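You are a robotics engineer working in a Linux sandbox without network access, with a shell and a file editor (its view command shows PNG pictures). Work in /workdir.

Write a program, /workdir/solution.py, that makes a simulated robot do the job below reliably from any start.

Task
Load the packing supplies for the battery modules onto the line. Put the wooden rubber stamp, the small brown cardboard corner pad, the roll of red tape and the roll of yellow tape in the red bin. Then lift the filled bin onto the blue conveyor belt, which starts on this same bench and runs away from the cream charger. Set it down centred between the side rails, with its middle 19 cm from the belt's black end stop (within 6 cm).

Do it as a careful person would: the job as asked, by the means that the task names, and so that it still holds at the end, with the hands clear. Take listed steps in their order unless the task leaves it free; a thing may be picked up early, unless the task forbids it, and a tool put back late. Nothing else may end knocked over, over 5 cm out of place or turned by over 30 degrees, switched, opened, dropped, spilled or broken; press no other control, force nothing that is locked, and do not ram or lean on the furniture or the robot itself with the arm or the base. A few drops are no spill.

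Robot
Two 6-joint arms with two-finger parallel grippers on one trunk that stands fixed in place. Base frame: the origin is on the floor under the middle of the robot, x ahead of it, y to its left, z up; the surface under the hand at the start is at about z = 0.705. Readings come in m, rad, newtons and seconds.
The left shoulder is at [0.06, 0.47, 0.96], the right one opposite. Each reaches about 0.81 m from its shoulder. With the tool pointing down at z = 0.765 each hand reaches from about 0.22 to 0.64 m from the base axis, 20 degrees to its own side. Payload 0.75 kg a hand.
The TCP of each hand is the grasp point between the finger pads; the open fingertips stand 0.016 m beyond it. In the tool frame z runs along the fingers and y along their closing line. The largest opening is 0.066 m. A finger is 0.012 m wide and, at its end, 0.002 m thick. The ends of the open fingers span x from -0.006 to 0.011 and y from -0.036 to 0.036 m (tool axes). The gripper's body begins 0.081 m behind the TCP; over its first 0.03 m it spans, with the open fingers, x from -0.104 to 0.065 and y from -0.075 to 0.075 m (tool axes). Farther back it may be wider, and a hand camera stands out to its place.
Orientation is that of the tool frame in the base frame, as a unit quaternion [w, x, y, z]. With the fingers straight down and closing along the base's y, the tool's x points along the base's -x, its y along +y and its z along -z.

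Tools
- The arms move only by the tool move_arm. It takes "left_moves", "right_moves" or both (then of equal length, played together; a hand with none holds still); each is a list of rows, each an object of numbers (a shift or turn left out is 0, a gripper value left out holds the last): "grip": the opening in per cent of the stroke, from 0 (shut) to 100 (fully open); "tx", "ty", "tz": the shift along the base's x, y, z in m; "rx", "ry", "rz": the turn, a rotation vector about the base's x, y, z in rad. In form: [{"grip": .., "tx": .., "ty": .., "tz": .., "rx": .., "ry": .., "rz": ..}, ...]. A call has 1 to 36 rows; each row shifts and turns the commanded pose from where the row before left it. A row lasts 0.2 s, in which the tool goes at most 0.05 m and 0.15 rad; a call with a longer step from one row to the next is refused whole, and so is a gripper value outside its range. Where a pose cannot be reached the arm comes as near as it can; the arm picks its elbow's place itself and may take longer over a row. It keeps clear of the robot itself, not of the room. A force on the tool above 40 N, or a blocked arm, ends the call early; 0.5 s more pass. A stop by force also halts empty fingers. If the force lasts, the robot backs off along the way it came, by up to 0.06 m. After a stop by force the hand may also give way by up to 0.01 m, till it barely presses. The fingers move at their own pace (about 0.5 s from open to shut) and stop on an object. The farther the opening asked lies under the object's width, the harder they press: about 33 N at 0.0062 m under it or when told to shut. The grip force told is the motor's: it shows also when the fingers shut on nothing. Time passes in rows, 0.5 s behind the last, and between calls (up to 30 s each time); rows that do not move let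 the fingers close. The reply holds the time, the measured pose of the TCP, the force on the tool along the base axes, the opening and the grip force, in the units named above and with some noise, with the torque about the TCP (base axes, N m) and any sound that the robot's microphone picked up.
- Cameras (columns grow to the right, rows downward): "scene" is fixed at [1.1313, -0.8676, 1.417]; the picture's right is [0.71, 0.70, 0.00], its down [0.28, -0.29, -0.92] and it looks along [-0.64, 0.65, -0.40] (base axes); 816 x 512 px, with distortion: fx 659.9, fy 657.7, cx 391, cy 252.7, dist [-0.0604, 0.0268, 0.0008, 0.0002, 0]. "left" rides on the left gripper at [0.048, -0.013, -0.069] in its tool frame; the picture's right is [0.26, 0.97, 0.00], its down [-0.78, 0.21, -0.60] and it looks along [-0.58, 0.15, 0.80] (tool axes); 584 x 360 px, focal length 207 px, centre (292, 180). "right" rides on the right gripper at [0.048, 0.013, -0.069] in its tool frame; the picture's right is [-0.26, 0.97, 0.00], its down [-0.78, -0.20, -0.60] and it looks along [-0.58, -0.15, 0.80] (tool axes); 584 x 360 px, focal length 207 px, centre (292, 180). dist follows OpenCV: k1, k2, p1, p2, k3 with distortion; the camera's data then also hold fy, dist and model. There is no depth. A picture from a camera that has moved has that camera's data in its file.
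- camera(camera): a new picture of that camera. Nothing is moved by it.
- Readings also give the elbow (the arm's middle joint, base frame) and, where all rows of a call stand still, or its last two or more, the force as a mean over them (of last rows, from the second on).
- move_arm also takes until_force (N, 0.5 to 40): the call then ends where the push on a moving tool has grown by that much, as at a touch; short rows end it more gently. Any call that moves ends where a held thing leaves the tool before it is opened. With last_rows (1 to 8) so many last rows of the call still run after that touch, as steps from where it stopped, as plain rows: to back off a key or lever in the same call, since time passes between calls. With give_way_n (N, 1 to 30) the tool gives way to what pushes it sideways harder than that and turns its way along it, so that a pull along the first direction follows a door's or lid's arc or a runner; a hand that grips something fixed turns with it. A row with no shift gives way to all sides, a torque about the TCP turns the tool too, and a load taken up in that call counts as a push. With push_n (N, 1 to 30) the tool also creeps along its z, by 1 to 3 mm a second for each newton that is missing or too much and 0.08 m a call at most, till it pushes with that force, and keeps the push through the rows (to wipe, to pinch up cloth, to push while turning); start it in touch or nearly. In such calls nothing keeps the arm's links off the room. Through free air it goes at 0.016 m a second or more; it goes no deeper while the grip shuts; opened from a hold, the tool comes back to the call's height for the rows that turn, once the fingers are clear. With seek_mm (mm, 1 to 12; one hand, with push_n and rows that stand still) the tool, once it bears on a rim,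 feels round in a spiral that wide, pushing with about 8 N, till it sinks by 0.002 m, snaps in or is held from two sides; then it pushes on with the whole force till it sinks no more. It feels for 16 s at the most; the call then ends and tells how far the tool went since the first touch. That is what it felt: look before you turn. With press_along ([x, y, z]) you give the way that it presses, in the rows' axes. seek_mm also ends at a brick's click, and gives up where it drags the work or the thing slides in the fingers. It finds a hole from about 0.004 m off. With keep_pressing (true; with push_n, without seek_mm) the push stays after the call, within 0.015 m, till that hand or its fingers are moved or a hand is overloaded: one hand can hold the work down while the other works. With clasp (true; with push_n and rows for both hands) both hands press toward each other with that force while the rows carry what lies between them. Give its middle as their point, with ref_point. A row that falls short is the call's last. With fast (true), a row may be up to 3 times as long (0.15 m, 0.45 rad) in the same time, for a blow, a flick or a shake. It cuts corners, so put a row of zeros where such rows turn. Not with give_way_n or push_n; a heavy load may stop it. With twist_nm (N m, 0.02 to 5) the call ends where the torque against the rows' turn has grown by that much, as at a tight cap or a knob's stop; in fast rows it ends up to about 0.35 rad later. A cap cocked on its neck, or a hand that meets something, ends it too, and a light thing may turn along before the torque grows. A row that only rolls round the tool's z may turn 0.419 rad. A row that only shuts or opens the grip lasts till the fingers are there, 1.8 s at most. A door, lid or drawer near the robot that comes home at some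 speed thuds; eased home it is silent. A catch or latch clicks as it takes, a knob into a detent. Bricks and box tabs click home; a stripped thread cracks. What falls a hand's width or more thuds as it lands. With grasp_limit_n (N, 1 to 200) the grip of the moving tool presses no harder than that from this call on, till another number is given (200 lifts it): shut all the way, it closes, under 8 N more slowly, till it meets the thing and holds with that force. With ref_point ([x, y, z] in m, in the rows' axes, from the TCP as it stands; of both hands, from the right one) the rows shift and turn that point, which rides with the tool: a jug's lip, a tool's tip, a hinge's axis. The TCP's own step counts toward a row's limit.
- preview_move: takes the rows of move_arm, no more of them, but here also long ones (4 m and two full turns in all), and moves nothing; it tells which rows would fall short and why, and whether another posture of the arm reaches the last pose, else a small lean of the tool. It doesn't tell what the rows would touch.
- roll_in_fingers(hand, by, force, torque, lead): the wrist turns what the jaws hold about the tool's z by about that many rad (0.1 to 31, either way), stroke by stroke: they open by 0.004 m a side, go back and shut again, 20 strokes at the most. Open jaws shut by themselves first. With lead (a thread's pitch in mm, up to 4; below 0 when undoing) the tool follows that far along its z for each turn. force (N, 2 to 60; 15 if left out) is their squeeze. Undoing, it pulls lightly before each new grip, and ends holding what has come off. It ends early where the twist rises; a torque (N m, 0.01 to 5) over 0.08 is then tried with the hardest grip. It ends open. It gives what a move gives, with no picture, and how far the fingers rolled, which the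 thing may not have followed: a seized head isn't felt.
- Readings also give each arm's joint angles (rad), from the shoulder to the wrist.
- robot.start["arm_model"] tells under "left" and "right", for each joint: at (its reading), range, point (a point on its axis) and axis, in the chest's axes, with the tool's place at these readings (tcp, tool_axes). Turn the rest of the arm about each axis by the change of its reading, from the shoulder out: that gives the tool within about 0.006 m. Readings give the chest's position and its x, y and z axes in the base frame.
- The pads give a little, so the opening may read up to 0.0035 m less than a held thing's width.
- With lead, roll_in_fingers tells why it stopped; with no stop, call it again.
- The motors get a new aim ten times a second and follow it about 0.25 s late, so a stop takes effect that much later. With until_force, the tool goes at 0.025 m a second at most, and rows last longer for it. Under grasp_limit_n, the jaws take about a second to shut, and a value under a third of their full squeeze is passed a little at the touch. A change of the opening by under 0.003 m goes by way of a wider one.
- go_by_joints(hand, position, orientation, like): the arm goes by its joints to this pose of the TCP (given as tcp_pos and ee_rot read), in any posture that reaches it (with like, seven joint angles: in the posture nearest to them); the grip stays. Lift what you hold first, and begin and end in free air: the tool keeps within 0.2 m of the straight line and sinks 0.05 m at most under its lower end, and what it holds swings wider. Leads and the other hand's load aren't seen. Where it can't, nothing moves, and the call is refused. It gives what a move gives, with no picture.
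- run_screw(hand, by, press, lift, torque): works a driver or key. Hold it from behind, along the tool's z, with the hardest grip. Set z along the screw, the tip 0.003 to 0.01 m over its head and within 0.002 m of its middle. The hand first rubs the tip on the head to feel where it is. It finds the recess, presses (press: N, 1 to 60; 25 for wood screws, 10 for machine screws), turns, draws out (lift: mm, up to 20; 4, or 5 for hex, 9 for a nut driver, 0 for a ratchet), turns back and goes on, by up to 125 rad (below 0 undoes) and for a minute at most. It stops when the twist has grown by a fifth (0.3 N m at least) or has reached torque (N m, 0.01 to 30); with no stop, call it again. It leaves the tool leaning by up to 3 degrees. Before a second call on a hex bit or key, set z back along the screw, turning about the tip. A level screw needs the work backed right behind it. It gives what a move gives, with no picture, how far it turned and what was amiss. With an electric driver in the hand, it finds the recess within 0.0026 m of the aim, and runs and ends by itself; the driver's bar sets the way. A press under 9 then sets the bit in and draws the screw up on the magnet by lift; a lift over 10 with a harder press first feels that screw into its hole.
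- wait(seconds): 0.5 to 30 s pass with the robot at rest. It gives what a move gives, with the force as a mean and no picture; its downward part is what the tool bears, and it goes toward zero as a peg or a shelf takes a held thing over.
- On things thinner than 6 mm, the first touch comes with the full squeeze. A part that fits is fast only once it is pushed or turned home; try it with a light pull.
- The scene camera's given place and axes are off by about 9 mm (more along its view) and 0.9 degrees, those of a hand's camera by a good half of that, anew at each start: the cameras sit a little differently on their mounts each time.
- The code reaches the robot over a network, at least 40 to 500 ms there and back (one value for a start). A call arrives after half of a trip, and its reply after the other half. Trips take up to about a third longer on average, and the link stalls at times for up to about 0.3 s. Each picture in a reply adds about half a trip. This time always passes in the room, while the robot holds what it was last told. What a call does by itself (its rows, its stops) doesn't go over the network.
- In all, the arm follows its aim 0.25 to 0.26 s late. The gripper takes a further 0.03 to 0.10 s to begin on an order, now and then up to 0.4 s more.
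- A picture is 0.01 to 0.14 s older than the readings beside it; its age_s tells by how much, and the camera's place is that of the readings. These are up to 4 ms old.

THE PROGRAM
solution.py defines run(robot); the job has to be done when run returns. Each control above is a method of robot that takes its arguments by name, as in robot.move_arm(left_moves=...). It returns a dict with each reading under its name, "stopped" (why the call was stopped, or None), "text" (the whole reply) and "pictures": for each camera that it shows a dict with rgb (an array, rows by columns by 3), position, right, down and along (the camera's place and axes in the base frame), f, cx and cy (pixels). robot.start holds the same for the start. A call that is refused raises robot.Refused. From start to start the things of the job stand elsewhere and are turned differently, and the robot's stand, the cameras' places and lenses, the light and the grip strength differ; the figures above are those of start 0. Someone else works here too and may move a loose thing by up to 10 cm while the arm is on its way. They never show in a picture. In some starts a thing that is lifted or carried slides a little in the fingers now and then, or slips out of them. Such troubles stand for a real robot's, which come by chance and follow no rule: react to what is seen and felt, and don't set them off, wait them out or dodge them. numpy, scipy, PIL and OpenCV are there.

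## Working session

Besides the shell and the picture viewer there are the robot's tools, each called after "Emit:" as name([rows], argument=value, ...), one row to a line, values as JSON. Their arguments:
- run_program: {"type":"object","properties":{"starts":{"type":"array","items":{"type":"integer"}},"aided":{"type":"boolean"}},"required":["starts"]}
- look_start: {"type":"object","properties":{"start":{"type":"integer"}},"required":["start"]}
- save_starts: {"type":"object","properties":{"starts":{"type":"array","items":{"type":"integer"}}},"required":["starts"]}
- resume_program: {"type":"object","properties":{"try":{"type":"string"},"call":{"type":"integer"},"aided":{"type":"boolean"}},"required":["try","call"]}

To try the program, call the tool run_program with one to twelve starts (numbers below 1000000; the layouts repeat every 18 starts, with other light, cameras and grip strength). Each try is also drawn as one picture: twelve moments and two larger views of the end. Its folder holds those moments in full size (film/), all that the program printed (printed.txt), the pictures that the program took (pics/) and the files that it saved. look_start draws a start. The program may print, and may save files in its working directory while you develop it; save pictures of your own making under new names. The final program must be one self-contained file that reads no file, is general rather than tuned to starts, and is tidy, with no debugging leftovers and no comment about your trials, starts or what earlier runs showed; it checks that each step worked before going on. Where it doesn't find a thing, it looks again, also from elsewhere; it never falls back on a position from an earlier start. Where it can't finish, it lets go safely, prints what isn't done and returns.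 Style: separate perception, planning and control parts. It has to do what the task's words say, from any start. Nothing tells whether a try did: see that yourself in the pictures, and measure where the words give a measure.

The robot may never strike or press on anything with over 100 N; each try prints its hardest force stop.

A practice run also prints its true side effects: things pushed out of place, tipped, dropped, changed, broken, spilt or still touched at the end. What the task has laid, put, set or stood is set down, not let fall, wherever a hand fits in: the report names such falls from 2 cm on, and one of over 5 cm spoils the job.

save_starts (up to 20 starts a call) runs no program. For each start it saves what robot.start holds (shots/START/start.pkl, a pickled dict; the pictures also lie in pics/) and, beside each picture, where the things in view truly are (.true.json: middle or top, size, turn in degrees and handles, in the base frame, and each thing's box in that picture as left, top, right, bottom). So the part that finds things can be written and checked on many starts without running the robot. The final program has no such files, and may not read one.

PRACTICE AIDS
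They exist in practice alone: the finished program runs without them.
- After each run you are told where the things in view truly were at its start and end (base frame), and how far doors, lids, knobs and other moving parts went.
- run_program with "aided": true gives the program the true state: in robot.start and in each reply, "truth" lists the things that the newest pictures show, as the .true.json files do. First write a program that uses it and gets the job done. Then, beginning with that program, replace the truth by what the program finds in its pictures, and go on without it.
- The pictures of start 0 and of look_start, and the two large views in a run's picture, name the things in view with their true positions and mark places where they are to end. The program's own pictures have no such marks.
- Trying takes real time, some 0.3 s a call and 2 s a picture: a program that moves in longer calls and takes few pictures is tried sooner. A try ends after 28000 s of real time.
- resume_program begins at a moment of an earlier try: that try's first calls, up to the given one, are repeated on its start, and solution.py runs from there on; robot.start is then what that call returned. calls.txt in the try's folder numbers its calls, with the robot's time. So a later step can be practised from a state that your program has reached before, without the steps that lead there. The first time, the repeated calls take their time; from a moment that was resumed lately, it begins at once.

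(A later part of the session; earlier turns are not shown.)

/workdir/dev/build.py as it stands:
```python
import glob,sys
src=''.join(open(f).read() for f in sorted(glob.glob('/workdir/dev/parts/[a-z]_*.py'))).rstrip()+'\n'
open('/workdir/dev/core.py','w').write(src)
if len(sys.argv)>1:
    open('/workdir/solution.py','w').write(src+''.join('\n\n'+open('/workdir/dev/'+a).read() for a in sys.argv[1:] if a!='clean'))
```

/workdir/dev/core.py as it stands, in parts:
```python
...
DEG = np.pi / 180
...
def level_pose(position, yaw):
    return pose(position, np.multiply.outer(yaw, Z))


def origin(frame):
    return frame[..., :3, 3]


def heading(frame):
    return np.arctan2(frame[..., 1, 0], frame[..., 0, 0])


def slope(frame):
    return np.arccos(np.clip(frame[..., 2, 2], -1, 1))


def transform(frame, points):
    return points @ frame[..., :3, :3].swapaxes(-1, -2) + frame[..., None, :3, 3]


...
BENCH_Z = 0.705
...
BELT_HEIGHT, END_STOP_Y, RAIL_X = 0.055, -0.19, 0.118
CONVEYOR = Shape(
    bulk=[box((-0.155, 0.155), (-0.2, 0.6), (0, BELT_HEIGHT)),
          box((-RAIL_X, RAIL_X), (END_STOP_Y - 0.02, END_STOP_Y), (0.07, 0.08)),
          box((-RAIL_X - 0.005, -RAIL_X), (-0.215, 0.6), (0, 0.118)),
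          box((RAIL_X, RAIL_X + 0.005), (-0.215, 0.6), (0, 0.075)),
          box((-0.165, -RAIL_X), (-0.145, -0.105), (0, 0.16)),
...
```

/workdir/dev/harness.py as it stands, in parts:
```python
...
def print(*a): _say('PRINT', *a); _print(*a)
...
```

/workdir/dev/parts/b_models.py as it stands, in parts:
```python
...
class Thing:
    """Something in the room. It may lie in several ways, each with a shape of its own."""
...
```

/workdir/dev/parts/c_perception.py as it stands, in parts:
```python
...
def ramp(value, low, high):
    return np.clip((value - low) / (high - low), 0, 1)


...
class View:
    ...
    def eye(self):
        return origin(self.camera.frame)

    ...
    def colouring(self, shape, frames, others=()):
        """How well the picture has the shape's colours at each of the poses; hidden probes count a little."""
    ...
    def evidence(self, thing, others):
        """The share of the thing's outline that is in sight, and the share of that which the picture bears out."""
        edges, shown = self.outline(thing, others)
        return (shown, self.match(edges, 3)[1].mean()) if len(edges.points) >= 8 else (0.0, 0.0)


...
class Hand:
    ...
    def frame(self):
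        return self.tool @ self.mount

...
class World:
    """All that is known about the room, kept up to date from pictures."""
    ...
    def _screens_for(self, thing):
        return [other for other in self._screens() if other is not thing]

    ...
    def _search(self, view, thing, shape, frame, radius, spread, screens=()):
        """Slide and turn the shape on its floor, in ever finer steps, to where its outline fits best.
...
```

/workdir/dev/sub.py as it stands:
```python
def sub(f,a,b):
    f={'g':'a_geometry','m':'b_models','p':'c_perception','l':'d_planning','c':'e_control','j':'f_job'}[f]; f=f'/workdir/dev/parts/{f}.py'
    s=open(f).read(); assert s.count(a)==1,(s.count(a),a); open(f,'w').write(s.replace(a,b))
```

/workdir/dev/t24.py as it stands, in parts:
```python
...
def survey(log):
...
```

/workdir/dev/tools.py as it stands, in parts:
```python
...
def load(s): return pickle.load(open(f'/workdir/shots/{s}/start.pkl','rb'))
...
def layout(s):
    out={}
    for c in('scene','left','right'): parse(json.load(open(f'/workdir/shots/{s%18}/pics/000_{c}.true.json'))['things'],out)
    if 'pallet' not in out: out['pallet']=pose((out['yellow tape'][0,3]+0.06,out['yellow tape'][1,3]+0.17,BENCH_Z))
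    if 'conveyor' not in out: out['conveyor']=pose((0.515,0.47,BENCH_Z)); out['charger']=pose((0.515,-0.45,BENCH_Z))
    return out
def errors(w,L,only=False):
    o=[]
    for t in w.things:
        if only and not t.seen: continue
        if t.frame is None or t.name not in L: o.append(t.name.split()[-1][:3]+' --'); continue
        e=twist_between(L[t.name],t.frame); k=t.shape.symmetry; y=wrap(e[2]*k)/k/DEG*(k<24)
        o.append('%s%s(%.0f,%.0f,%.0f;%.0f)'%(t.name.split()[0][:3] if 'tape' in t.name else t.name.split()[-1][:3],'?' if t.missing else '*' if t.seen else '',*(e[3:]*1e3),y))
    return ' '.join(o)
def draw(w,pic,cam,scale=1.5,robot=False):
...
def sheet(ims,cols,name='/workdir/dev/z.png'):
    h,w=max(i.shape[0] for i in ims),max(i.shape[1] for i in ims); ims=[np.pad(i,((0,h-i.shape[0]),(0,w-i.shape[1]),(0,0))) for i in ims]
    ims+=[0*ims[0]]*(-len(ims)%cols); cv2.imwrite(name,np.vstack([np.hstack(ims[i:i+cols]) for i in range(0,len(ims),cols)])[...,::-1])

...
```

View /workdir/dev/z.png

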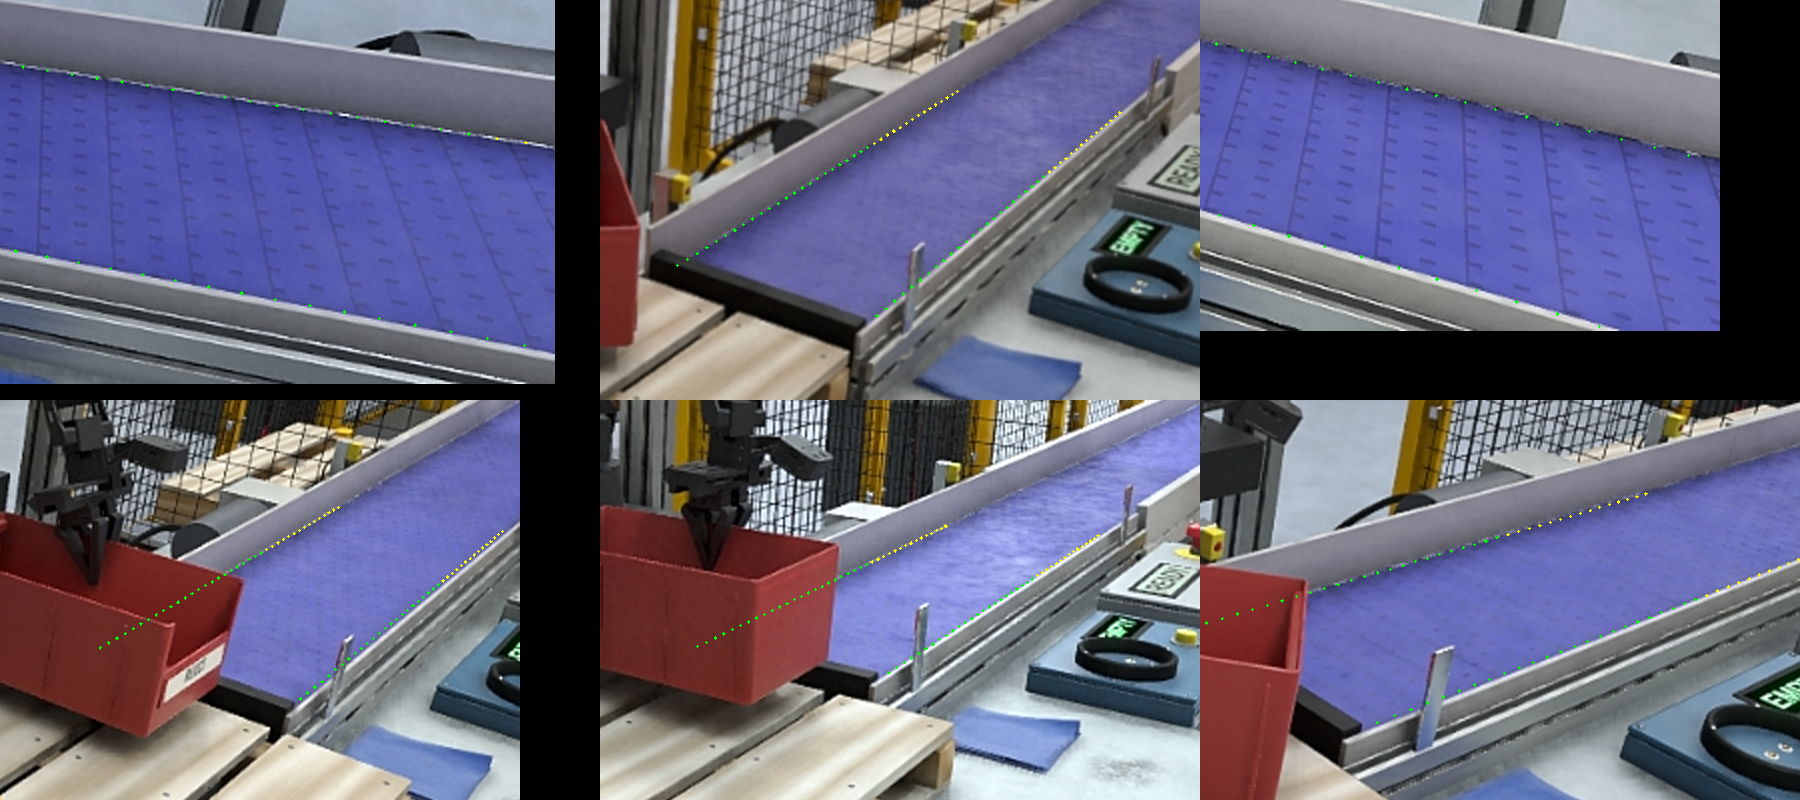

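View /workdir/dev/z2.png

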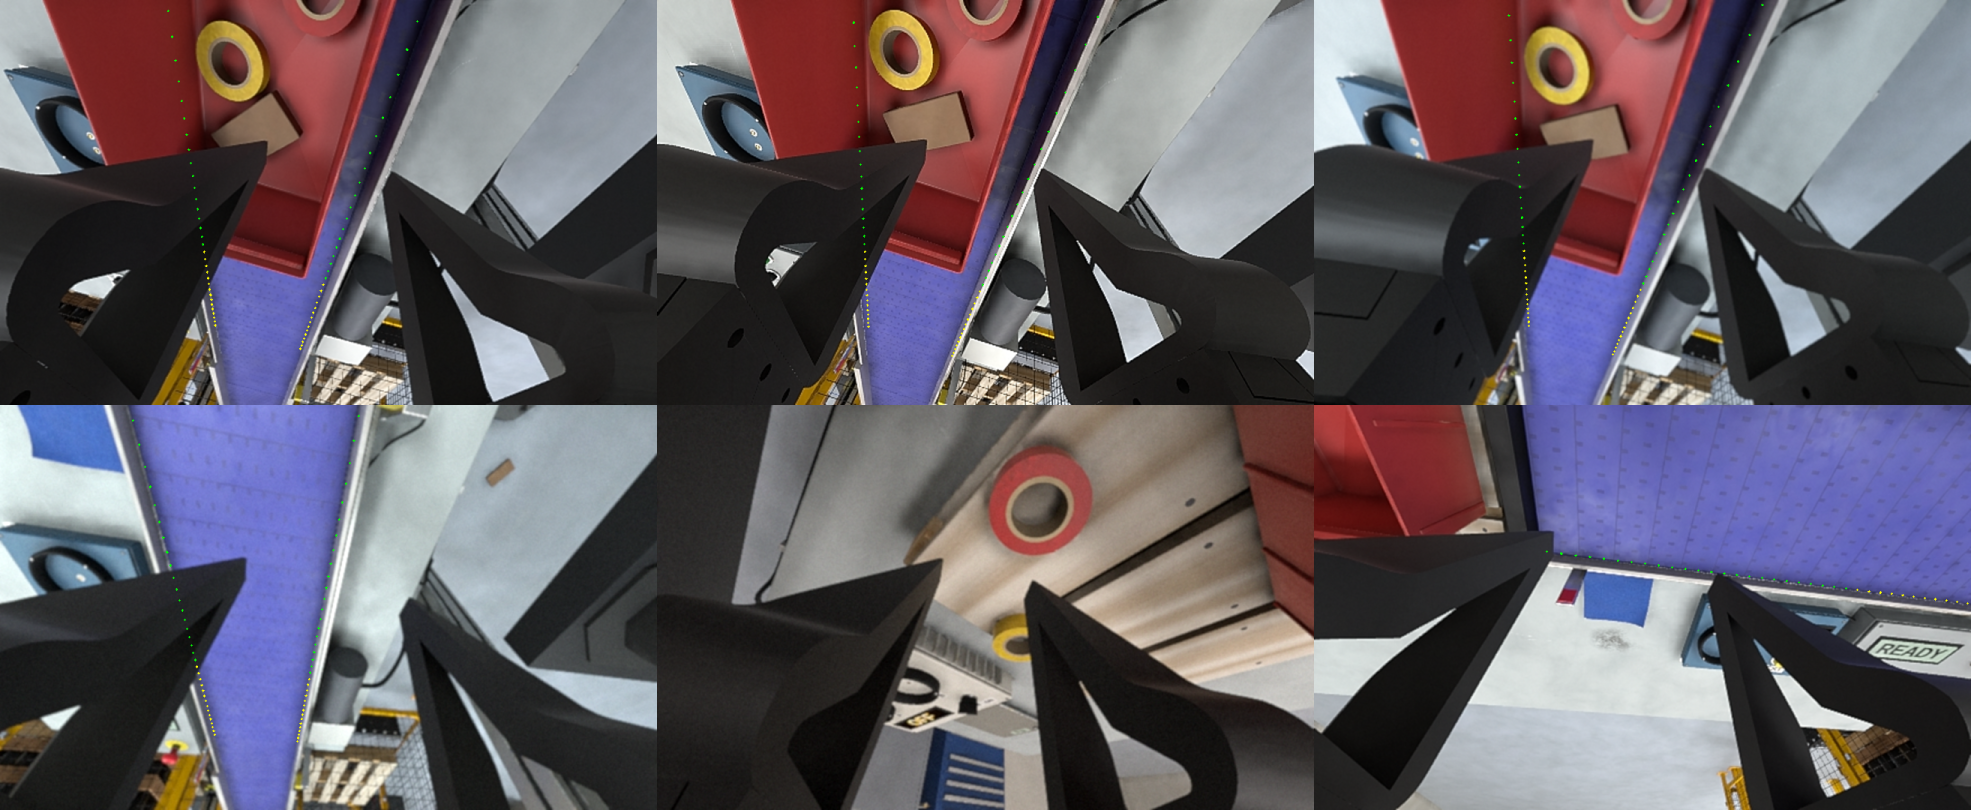

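```bash
cd /workdir/dev; export OMP_NUM_THREADS=1; python - <<'E'
from sub import sub
sub('m','(-0.11, 0.0, BELT_HEIGHT)','(-0.11, 0.25, BELT_HEIGHT)')
sub('m','(-RAIL_X, 0.0, 0.118)','(-RAIL_X, 0.25, 0.118)')
sub('m','(0.11, 0.0, BELT_HEIGHT)','(0.11, 0.25, BELT_HEIGHT)')
sub('m','(RAIL_X, 0.0, 0.075)','(RAIL_X, 0.25, 0.075)')
sub('m','cue="blue", step=0.008, proof=0.65,','cue="blue", step=0.008, proof=0.55,')
sub('p','ramp(-y, 0.05, 0.4)','ramp(-y, 0.14, 0.4)')
E
python build.py; timeout 578 python t24.py core > s_new2.txt 2>&1; cat s_new2.txt
```

```text
16 33 bin*(4,-4,1;-1) pal*(5,-5,-1;-0) con -- cha*(2,-9,0;-0) sta*(2,-4,-1;-1) pad*(3,-8,-1;-1) red*(-1,-6,-0;-0) yel*(3,-5,-1;0) 23s
16 32 bin*(-1,-1,0;1) pal*(1,-2,-1;0) con*(-0,-1,1;0) cha*(4,-4,0;0) sta*(1,-3,-0;-1) pad*(2,-4,-1;1) red*(2,-5,0;0) yel*(1,-3,-0;-0) 18s
16 31 bin*(-1,4,1;-1) pal*(-1,3,-2;-1) con*(15,4,-0;-0) cha*(-4,-1,-0;-1) sta*(-3,4,-1;-0) pad*(-3,0,-1;-1) red*(-5,2,-1;-0) yel*(-2,3,-2;0) 18s
16 30 bin*(2,3,-0;1) pal*(5,3,-1;1) con*(2,-6,3;1) cha*(14,0,0;1) sta*(7,0,-1;1) pad*(10,2,-1;1) red*(8,-2,-1;-0) yel*(8,1,-0;-0) 16s
16 29 bin*(-3,4,0;0) pal*(-2,3,-2;-0) con*(-4,1,2;-0) cha*(-0,-0,1;0) sta*(-3,1,-1;0) pad*(-2,1,-1;-0) red*(-4,0,-0;-0) yel*(-3,2,-1;0) 15s
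16 28 bin*(-7,2,0;1) pal*(-6,2,-1;0) con*(-10,3,0;0) cha*(3,0,0;1) sta*(-5,-1,-1;-0) pad*(-2,0,-0;-0) red*(-3,-3,-1;-0) yel*(-4,-0,-0;-0) 15s
16 27 bin*(2,1,0;-0) pal*(3,-1,-1;-0) con*(7,2,1;-0) cha*(4,-4,0;-0) sta*(2,-1,-0;-0) pad*(3,-3,-1;-0) red*(2,-2,-0;0) yel*(2,-1,-0;-0) 19s
16 26 bin*(-2,2,-1;0) pal*(-1,1,-1;0) con*(-4,-1,2;0) cha*(4,-1,0;0) sta*(-2,-0,-0;-1) pad*(2,-0,-0;1) red*(-1,-3,0;0) yel*(-1,-0,-0;-0) 17s
16 25 bin*(-5,1,1;0) pal*(-4,1,-1;1) con*(-6,0,2;0) cha*(3,-1,1;1) sta*(-2,-1,-0;1) pad*(-0,-0,-1;1) red*(0,-3,0;0) yel*(-2,-0,0;-0) 18s
13 24 bin*(0,1,1;0) pal*(2,0,-1;1) con*(-5,0,1;1) cha*(7,-3,-0;1) sta*(2,-2,-0;0) pad*(6,-1,-0;1) red*(3,-4,-0;-0) yel*(3,-1,-0;0) 16s
13 23 bin*(7,1,1;0) pal*(8,1,-1;-0) con*(10,1,1;-0) cha*(7,-1,1;-0) sta*(8,1,-0;-0) pad*(8,-3,0;-0) red*(6,0,-0;-0) yel*(7,-0,-0;0) 16s
13 22 bin*(4,4,-0;1) pal*(6,1,-1;1) con*(-0,1,2;1) cha*(16,-1,0;1) sta*(5,-1,-1;1) pad*(10,-1,-1;1) red*(10,-5,0;-0) yel*(8,0,-0;0) 18s
13 21 bin*(-2,6,0;1) pal*(2,4,0;1) con*(-5,6,0;0) cha*(6,2,0;1) sta*(1,3,-0;-0) pad*(3,3,-1;0) red*(3,-0,-0;0) yel*(2,3,-0;-0) 16s
13 19 bin*(3,-2,-1;-1) pal*(4,-4,-2;-0) con*(6,-9,3;-0) cha*(6,-8,0;0) sta*(3,-5,-1;-1) pad*(5,-7,-1;-0) red*(3,-7,-0;0) yel*(4,-5,-1;0) 16s
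13 18 bin*(-5,2,-0;1) pal*(-3,-1,-1;1) con*(-7,2,2;0) cha*(4,-4,0;1) sta*(-3,-3,-1;1) pad*(0,-2,-1;1) red*(1,-7,1;-0) yel*(-1,-2,-0;-0) 29s
11 7 bin*(-3,-0,0;0) pal*(-3,1,-3;0) con*(-3,-1,2;0) cha*(3,-4,0;0) sta*(-2,-2,-1;1) pad*(-1,-3,-1;1) red*(-1,-5,0;0) yel*(-2,-0,-2;-0) 23s
11 6 bin*(1,-1,1;-0) pal*(3,0,-0;1) con*(-3,-1,0;0) cha*(7,-3,0;0) sta*(2,-2,-1;1) pad*(6,-1,-0;1) red*(4,-4,0;-0) yel*(4,-1,0;0) 14s
11 4 bin*(4,9,-0;1) pal*(5,6,-2;1) con*(-7,4,2;1) cha*(16,2,1;1) sta*(5,4,-1;2) pad*(10,3,-1;1) red*(11,-1,0;-0) yel*(8,5,-1;0) 17s
11 17 bin*(3,-4,1;-1) pal*(2,-5,-2;-0) con*(6,-7,1;-0) cha*(6,-8,0;0) sta*(3,-6,-1;1) pad*(5,-7,-1;-0) red*(3,-7,0;-0) yel*(3,-6,-1;0) 16s
11 16 bin*(1,3,-0;1) pal*(0,3,-2;1) con*(-4,3,2;1) cha*(9,-0,0;1) sta*(3,1,-1;0) pad*(3,-0,0;1) red*(4,-0,-0;0) yel*(3,2,-1;-0) 18s
11 14 bin*(3,-1,1;0) pal*(3,-0,-1;0) con*(-0,-0,1;0) cha*(8,-2,-0;0) sta*(4,-2,-1;1) pad*(6,-1,-1;1) red*(6,-4,-0;0) yel*(4,-1,-0;0) 14s
11 13 bin*(-1,2,0;-0) pal*(1,1,-1;-1) con*(5,-2,2;-0) cha*(-0,-2,-0;-0) sta*(-2,1,-1;-1) pad*(-1,-0,-1;-1) red*(-3,-0,-0;-0) yel*(-1,0,-1;0) 15s
11 12 bin*(3,4,-1;1) pal*(6,3,-1;1) con*(4,-0,3;1) cha*(14,-1,1;1) sta*(6,0,-1;0) pad*(11,2,-1;1) red*(8,-3,-0;0) yel*(7,1,-1;-0) 14s
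11 10 bin*(-6,-3,-0;1) pal*(-5,-3,-2;1) con*(-6,-3,1;0) cha*(4,-4,1;1) sta*(-3,-5,-1;-1) pad*(-0,-4,-1;-0) red*(-1,-7,-0;-0) yel*(-3,-4,-1;0) 15s
10 9 bin*(5,-5,-0;-0) pal*(4,-7,-3;-1) con*(11,-12,2;-1) cha*(1,-11,1;-1) sta*(3,-6,-1;-0) pad*(2,-10,-1;-1) red*(2,-8,-0;0) yel*(4,-6,-2;-0) 16s
10 2 bin*(-4,-9,0;1) pal*(-2,-10,-2;1) con*(-1,-15,2;0) cha*(2,-13,0;0) sta*(-3,-13,-1;2) pad*(0,-14,-0;1) red*(-2,-14,-0;0) yel*(-2,-11,-1;0) 14s
10 15 bin*(-3,-6,1;-1) pal*(-3,-6,-2;-0) con*(-2,-6,1;-0) cha*(-3,-9,0;-0) sta*(-4,-7,-0;-1) pad*(-3,-8,-1;1) red*(-6,-8,0;-0) yel*(-3,-7,-1;-0) 15s
8 8 bin*(3,0,-1;1) pal*(4,0,-1;0) con*(4,-1,2;-0) cha*(6,-2,0;0) sta*(2,-1,-0;-1) pad*(5,0,-0;1) red*(3,-2,-0;-0) yel*(3,-1,-0;0) 16s
8 3 bin*(-2,6,1;1) pal*(2,5,1;1) con*(-6,6,0;1) cha*(8,2,1;1) sta*(2,3,-0;0) pad*(6,4,-0;1) red*(4,-0,0;0) yel*(3,4,0;0) 15s
8 11 bin*(-1,3,-0;0) pal*(-1,1,-2;-0) con*(-1,-1,2;-0) cha*(0,-2,0;0) sta*(-2,-0,-1;1) pad*(-1,-1,-1;0) red*(-3,-2,-0;-0) yel*(-2,0,-1;0) 16s
8 1 bin*(-0,-4,0;-0) pal*(1,-4,-1;0) con*(-3,-5,1;0) cha*(7,-6,0;0) sta*(2,-6,-0;-1) pad*(4,-3,-0;0) red*(3,-7,-0;0) yel*(2,-5,-0;0) 15s
7 5 bin*(4,0,1;0) pal*(5,1,-2;-0) con*(7,1,1;-0) cha*(3,-2,1;-0) sta*(4,1,-1;-1) pad*(5,-3,-0;-0) red*(3,0,-0;-0) yel*(4,-1,-0;0) 14s
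7 0 bin*(-4,2,0;1) pal*(-1,-0,-1;1) con*(-6,1,1;0) cha*(6,-3,1;1) sta*(-1,-2,-1;0) pad*(2,-2,-1;1) red*(3,-6,1;-0) yel*(-0,-0,-1;-0) 17s
```

```bash
cd /workdir/dev; export OMP_NUM_THREADS=1; cat > t27.py <<'E'
import sys; sys.argv=['x','core']
from t24 import *
from tools import *
ims=[]
for run,s in((16,33),(16,31)):
    log=pickle.load(open(f'/workdir/runs/{run:03d}_start{s}/log.pkl','rb')); L=layout(s); old=World.digest; n=[0]
    def dg(w,p,c,f=None):
        v=old(w,p,c,f); n[0]+=1
        if getattr(c,'side','')!='right':
            t=Thing('conveyor',CONVEYOR,frame=w.pallet.frame@inv(L['pallet'])@L['conveyor']); sc=w._screens_for(w.conveyor)
            _,t=w._search(v,w.conveyor,CONVEYOR,level_pose((*origin(t.frame)[:2],BENCH_Z),heading(t.frame)),0.024,2*DEG,sc)
            print(s,getattr(c,'side','scene'),errors(w,L).split(' cha')[0],'| true: shown,agreed',np.round(v.evidence(t,sc),2),'col %.2f'%v.colouring(CONVEYOR,t.frame,sc))
            if s==31 and n[0] in(11,14,15): ims.append(draw(w,p,c,3.0)[250:900,1150:1750] if c is w.scene else draw(w,p,c,1.5))
        return v
    World.digest=dg; survey(log); World.digest=old
sheet(ims,3)
E
python t27.py
```

```text
33 scene bin*(7,45,-0;174) pal*(23,2,-0;-1) con -- | true: shown,agreed [0.68 1.  ] col 0.32
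33 left bin*(13,-2,-1;-0) pal*(13,0,-0;-0) con -- | true: shown,agreed [0.38 0.93] col 0.55
33 left bin*(11,-2,-1;-1) pal*(11,1,-0;-0) con -- | true: shown,agreed [0.54 0.98] col 0.75
33 left bin*(9,-4,-0;-0) pal*(10,0,-1;-0) con -- | true: shown,agreed [0.55 0.81] col 0.57
33 left bin*(9,-4,-0;-0) pal(10,0,-1;-0) con -- | true: shown,agreed [0.72 1.  ] col 0.30
33 scene bin*(4,-1,0;-1) pal*(5,-5,-1;-0) con -- | true: shown,agreed [0.75 1.  ] col 0.27
33 left bin*(5,-9,1;-0) pal*(6,-9,-1;-0) con -- | true: shown,agreed [0.47 0.95] col 0.55
33 left bin*(4,-8,1;-1) pal*(5,-7,-1;-0) con -- | true: shown,agreed [0.54 0.97] col 0.77
33 left bin*(2,-8,1;-1) pal*(5,-6,-2;-0) con -- | true: shown,agreed [0.55 1.  ] col 0.61
33 left bin*(2,-8,1;-1) pal(5,-6,-2;-0) con -- | true: shown,agreed [0.71 1.  ] col 0.30
33 scene bin*(4,-4,1;-1) pal*(5,-5,-1;-0) con -- | true: shown,agreed [0.73 1.  ] col 0.31
31 scene bin*(-17,25,0;1) pal*(-17,20,-0;1) con -- | true: shown,agreed [0.58 0.73] col 0.30
31 left bin*(-7,16,0;1) pal(-7,12,-0;1) con -- | true: shown,agreed [0.1 1. ] col 0.30
31 left bin*(-1,14,0;1) pal*(-0,10,-0;0) con -- | true: shown,agreed [0.48 1.  ] col 0.38
31 left bin*(5,10,1;0) pal*(5,11,-1;0) con -- | true: shown,agreed [0.45 0.88] col 0.75
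31 left bin*(3,8,0;1) pal*(3,8,-1;0) con*(-7,7,0;1) | true: shown,agreed [0.7  0.98] col 0.30
31 scene bin*(-4,7,1;-0) pal*(-5,3,-2;-0) con*(14,13,0;-0) | true: shown,agreed [0.57 0.74] col 0.30
31 left bin*(-4,5,1;-1) pal*(-6,6,-2;-0) con*(11,5,0;-0) | true: shown,agreed [0.38 1.  ] col 0.46
31 left bin*(-3,6,1;-1) pal*(-6,7,-2;-0) con*(11,7,0;-0) | true: shown,agreed [0.52 1.  ] col 0.40
31 left bin*(1,5,1;-1) pal*(-4,6,-2;-0) con*(15,7,-0;-1) | true: shown,agreed [0.45 0.84] col 0.74
31 left bin*(2,6,1;-1) pal*(-0,7,-2;-1) con*(19,8,-0;-1) | true: shown,agreed [0.73 1.  ] col 0.51
31 scene bin*(-1,4,1;-1) pal*(-1,3,-2;-1) con*(15,4,-0;-0) | true: shown,agreed [0.58 1.  ] col 0.31
```

View /workdir/dev/z.png

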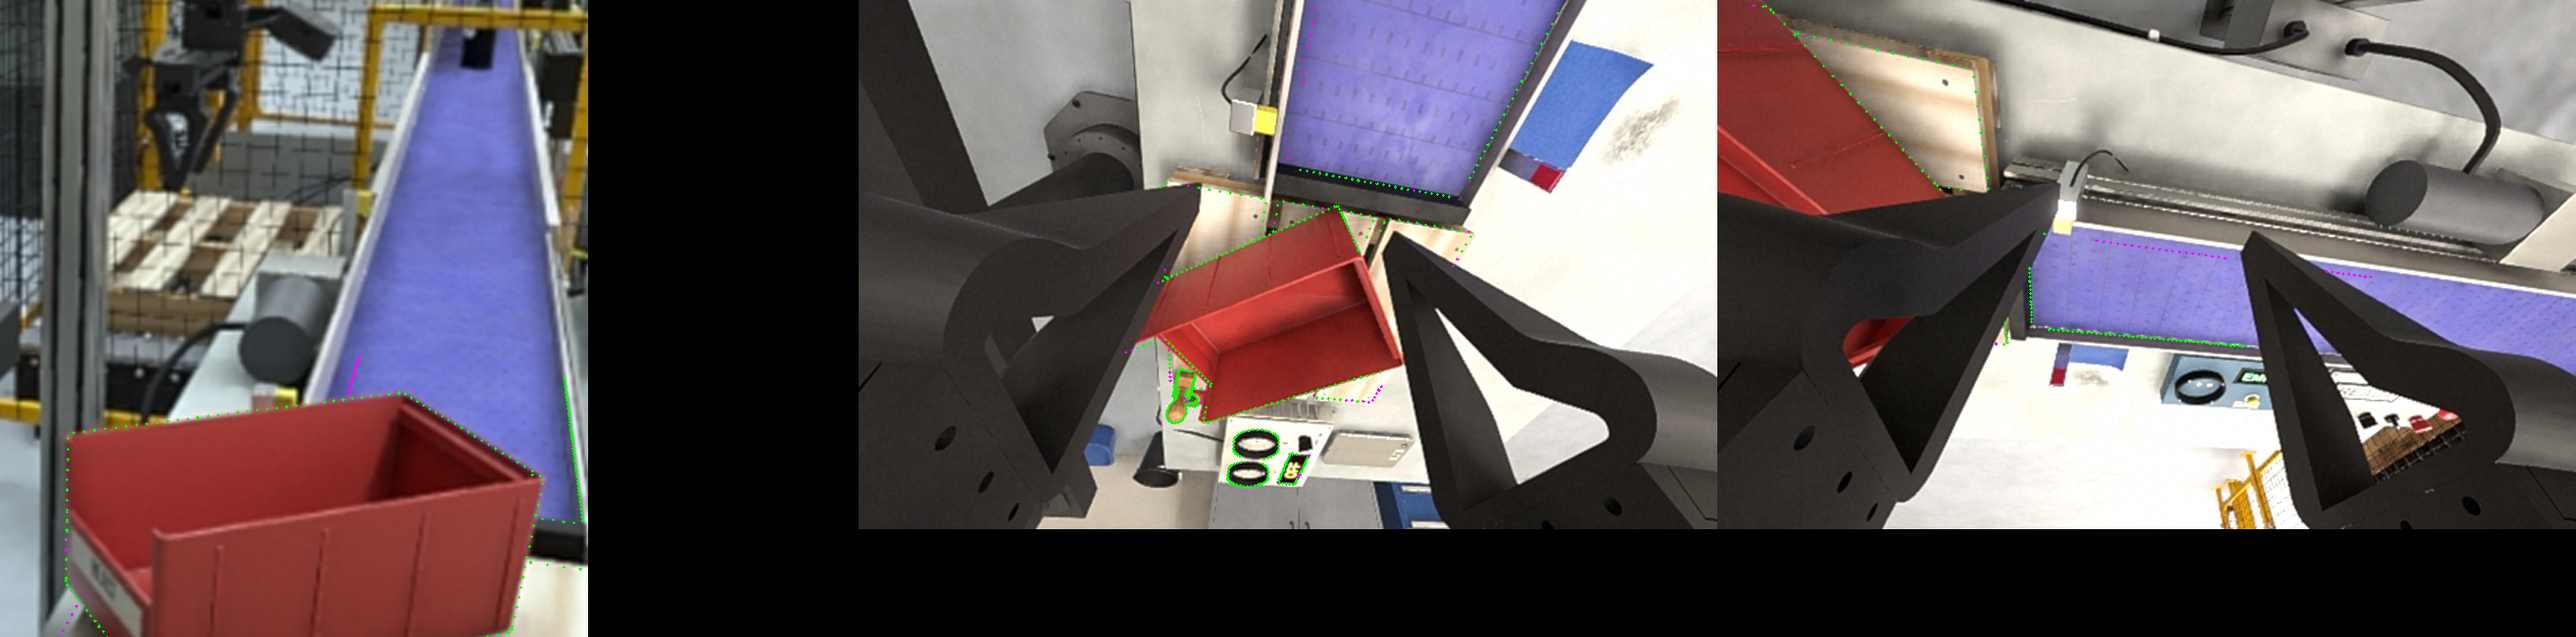

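```bash
cd /workdir/dev; export OMP_NUM_THREADS=1; cat > t27.py <<'E'
import sys; sys.argv=['x','core']
from t24 import *
from tools import *
ims=[]
for run,s in((16,31),):
    log=pickle.load(open(f'/workdir/runs/{run:03d}_start{s}/log.pkl','rb')); L=layout(s); old=World.digest; n=[0]
    def dg(w,p,c,f=None):
        before=w.conveyor.frame
        v=old(w,p,c,f); n[0]+=1
        if n[0] in(11,14):
            print(transform(inv(w.conveyor.frame),v.eye[None]), slope(w.conveyor.frame)/DEG)
            keep=w.conveyor.frame
            for F in (keep,before if n[0]==11 else w.pallet.frame@inv(L['pallet'])@L['conveyor']):
                w.conveyor.frame=F
                ims.append(draw(w,p,c,5.0)[900:1400,2380:2980] if c is w.scene else draw(w,p,c,2.6)[0:500,650:1300])
            w.conveyor.frame=keep
        return v
    World.digest=dg; survey(log); World.digest=old
sheet(ims,2)
E
python t27.py
```

```text
[[-0.031 -1.26   0.557]] 0.04028327731479457
[[-0.142 -0.089  0.414]] 0.0906232716078065
```

View /workdir/dev/z.png

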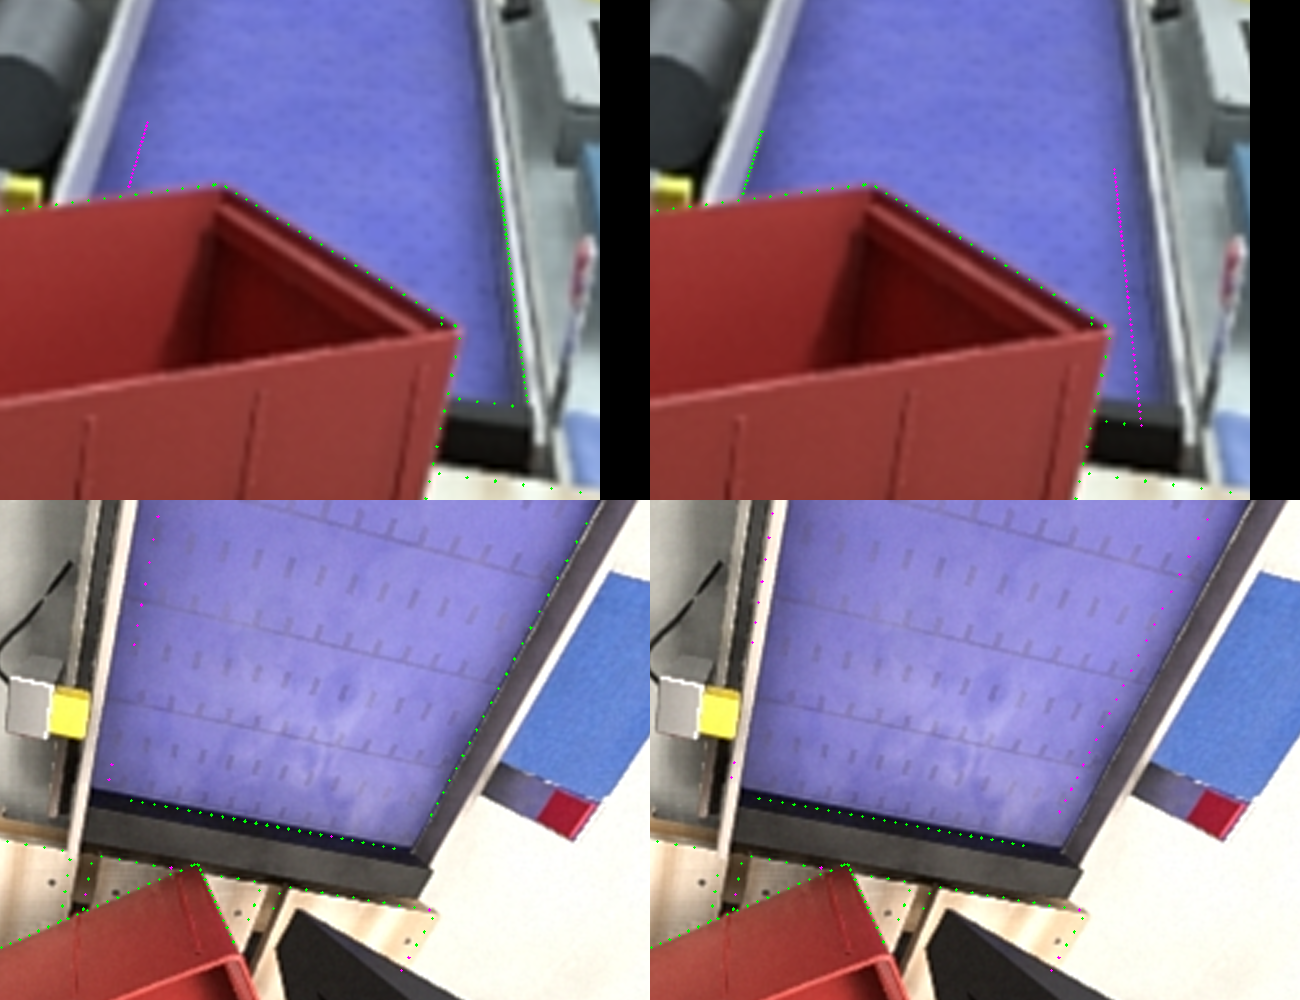

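```bash
cd /workdir/dev; export OMP_NUM_THREADS=1; python - <<'E'
from sub import sub
sub('m','cue="blue", step=0.008, proof=0.55,','cue="blue", step=0.008, proof=0.42,')
E
python build.py; timeout 578 python t24.py core > s_new3.txt 2>&1; sed -E 's/ (sta|pad|red|yel)\*\([^)]*\)//g' s_new3.txt | cut -c1-100; python build.py harness.py
```

```text
16 33 bin*(-2,-6,0;-0) pal*(-1,-6,-2;0) con*(-1,-7,1;-0) cha*(1,-11,0;-0) 22s
16 32 bin*(-1,-1,0;1) pal*(1,-2,-1;0) con*(-0,-1,1;0) cha*(4,-4,0;0) 15s
16 31 bin*(-1,4,1;-1) pal*(-1,3,-2;-1) con*(15,4,-0;-0) cha*(-4,-1,-0;-1) 19s
16 30 bin*(2,3,-0;1) pal*(5,3,-1;1) con*(2,-6,3;1) cha*(14,0,0;1) 17s
16 29 bin*(-3,4,0;0) pal*(-2,3,-2;-0) con*(-4,1,2;-0) cha*(-0,-0,1;0) 15s
16 28 bin*(-7,2,0;1) pal*(-6,2,-1;0) con*(-10,3,0;0) cha*(3,0,0;1) 15s
16 27 bin*(2,1,0;-0) pal*(3,-1,-1;-0) con*(7,2,1;-0) cha*(4,-4,0;-0) 16s
16 26 bin*(-2,2,-1;0) pal*(-1,1,-1;0) con*(-4,-1,2;0) cha*(4,-1,0;0) 14s
16 25 bin*(-5,1,1;0) pal*(-4,1,-1;1) con*(-6,0,2;0) cha*(3,-1,1;1) 16s
13 24 bin*(0,1,1;0) pal*(2,0,-1;1) con*(-5,0,1;1) cha*(7,-3,-0;1) 16s
13 23 bin*(7,1,1;0) pal*(8,1,-1;-0) con*(10,1,1;-0) cha*(7,-1,1;-0) 16s
13 22 bin*(-0,9,0;1) pal*(2,7,-1;1) con*(-7,9,1;1) cha*(13,4,0;1) 17s
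13 21 bin*(-2,6,0;1) pal*(2,4,0;1) con*(-5,6,0;0) cha*(6,2,0;1) 15s
13 19 bin*(3,-2,-1;-1) pal*(4,-4,-2;-0) con*(6,-9,3;-0) cha*(6,-8,0;0) 16s
13 18 bin*(-4,3,1;1) pal*(-1,1,-0;1) con*(-7,3,2;1) cha*(6,-3,1;1) 29s
11 7 bin*(-3,-0,0;0) pal*(-3,1,-3;0) con*(-4,-1,2;0) cha*(3,-4,0;0) 20s
11 6 bin*(1,-1,1;-0) pal*(3,0,-0;1) con*(-3,-1,0;0) cha*(7,-3,0;0) 13s
11 4 bin*(4,9,-0;1) pal*(5,6,-2;1) con*(-7,4,2;1) cha*(16,2,1;1) 16s
11 17 bin*(3,-4,1;-1) pal*(2,-5,-2;-0) con*(6,-7,1;-0) cha*(6,-8,0;0) 14s
11 16 bin*(1,3,-1;1) pal*(1,3,-3;1) con*(-3,2,2;1) cha*(9,-0,-0;0) 16s
11 14 bin*(3,-1,1;0) pal*(3,-0,-1;0) con*(-0,-0,1;0) cha*(8,-2,-0;0) 13s
11 13 bin*(-1,2,0;-0) pal*(1,1,-1;-1) con*(5,-2,2;-0) cha*(-0,-2,-0;-0) 13s
11 12 bin*(3,4,-1;1) pal*(6,3,-1;1) con*(4,-0,3;1) cha*(14,-1,1;1) 12s
11 10 bin*(-6,-3,-0;1) pal*(-5,-3,-2;1) con*(-6,-3,1;0) cha*(4,-4,1;1) 13s
10 9 bin*(5,-5,-0;-0) pal*(4,-7,-3;-1) con*(11,-12,2;-1) cha*(1,-11,1;-1) 14s
10 2 bin*(-4,-9,0;1) pal*(-2,-10,-2;1) con*(-1,-15,2;0) cha*(2,-13,0;0) 12s
10 15 bin*(-3,-6,1;-1) pal*(-3,-6,-2;-0) con*(-2,-6,1;-0) cha*(-3,-9,0;-0) 15s
8 8 bin*(3,0,-1;1) pal*(4,0,-1;0) con*(4,-1,2;-0) cha*(6,-2,0;0) 18s
8 3 bin*(-2,6,1;1) pal*(2,5,1;1) con*(-6,6,0;1) cha*(8,2,1;1) 16s
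8 11 bin*(-1,3,-0;0) pal*(-1,1,-2;-0) con*(-1,-1,2;-0) cha*(0,-2,0;0) 17s
8 1 bin*(-0,-4,0;-0) pal*(1,-4,-1;0) con*(-3,-5,1;0) cha*(7,-6,0;0) 16s
7 5 bin*(4,0,1;0) pal*(5,1,-2;-0) con*(7,1,1;-0) cha*(3,-2,1;-0) 15s
7 0 bin*(-5,3,0;1) pal*(-2,1,-1;1) con*(-9,3,1;1) cha*(6,-2,0;1) 16s
```

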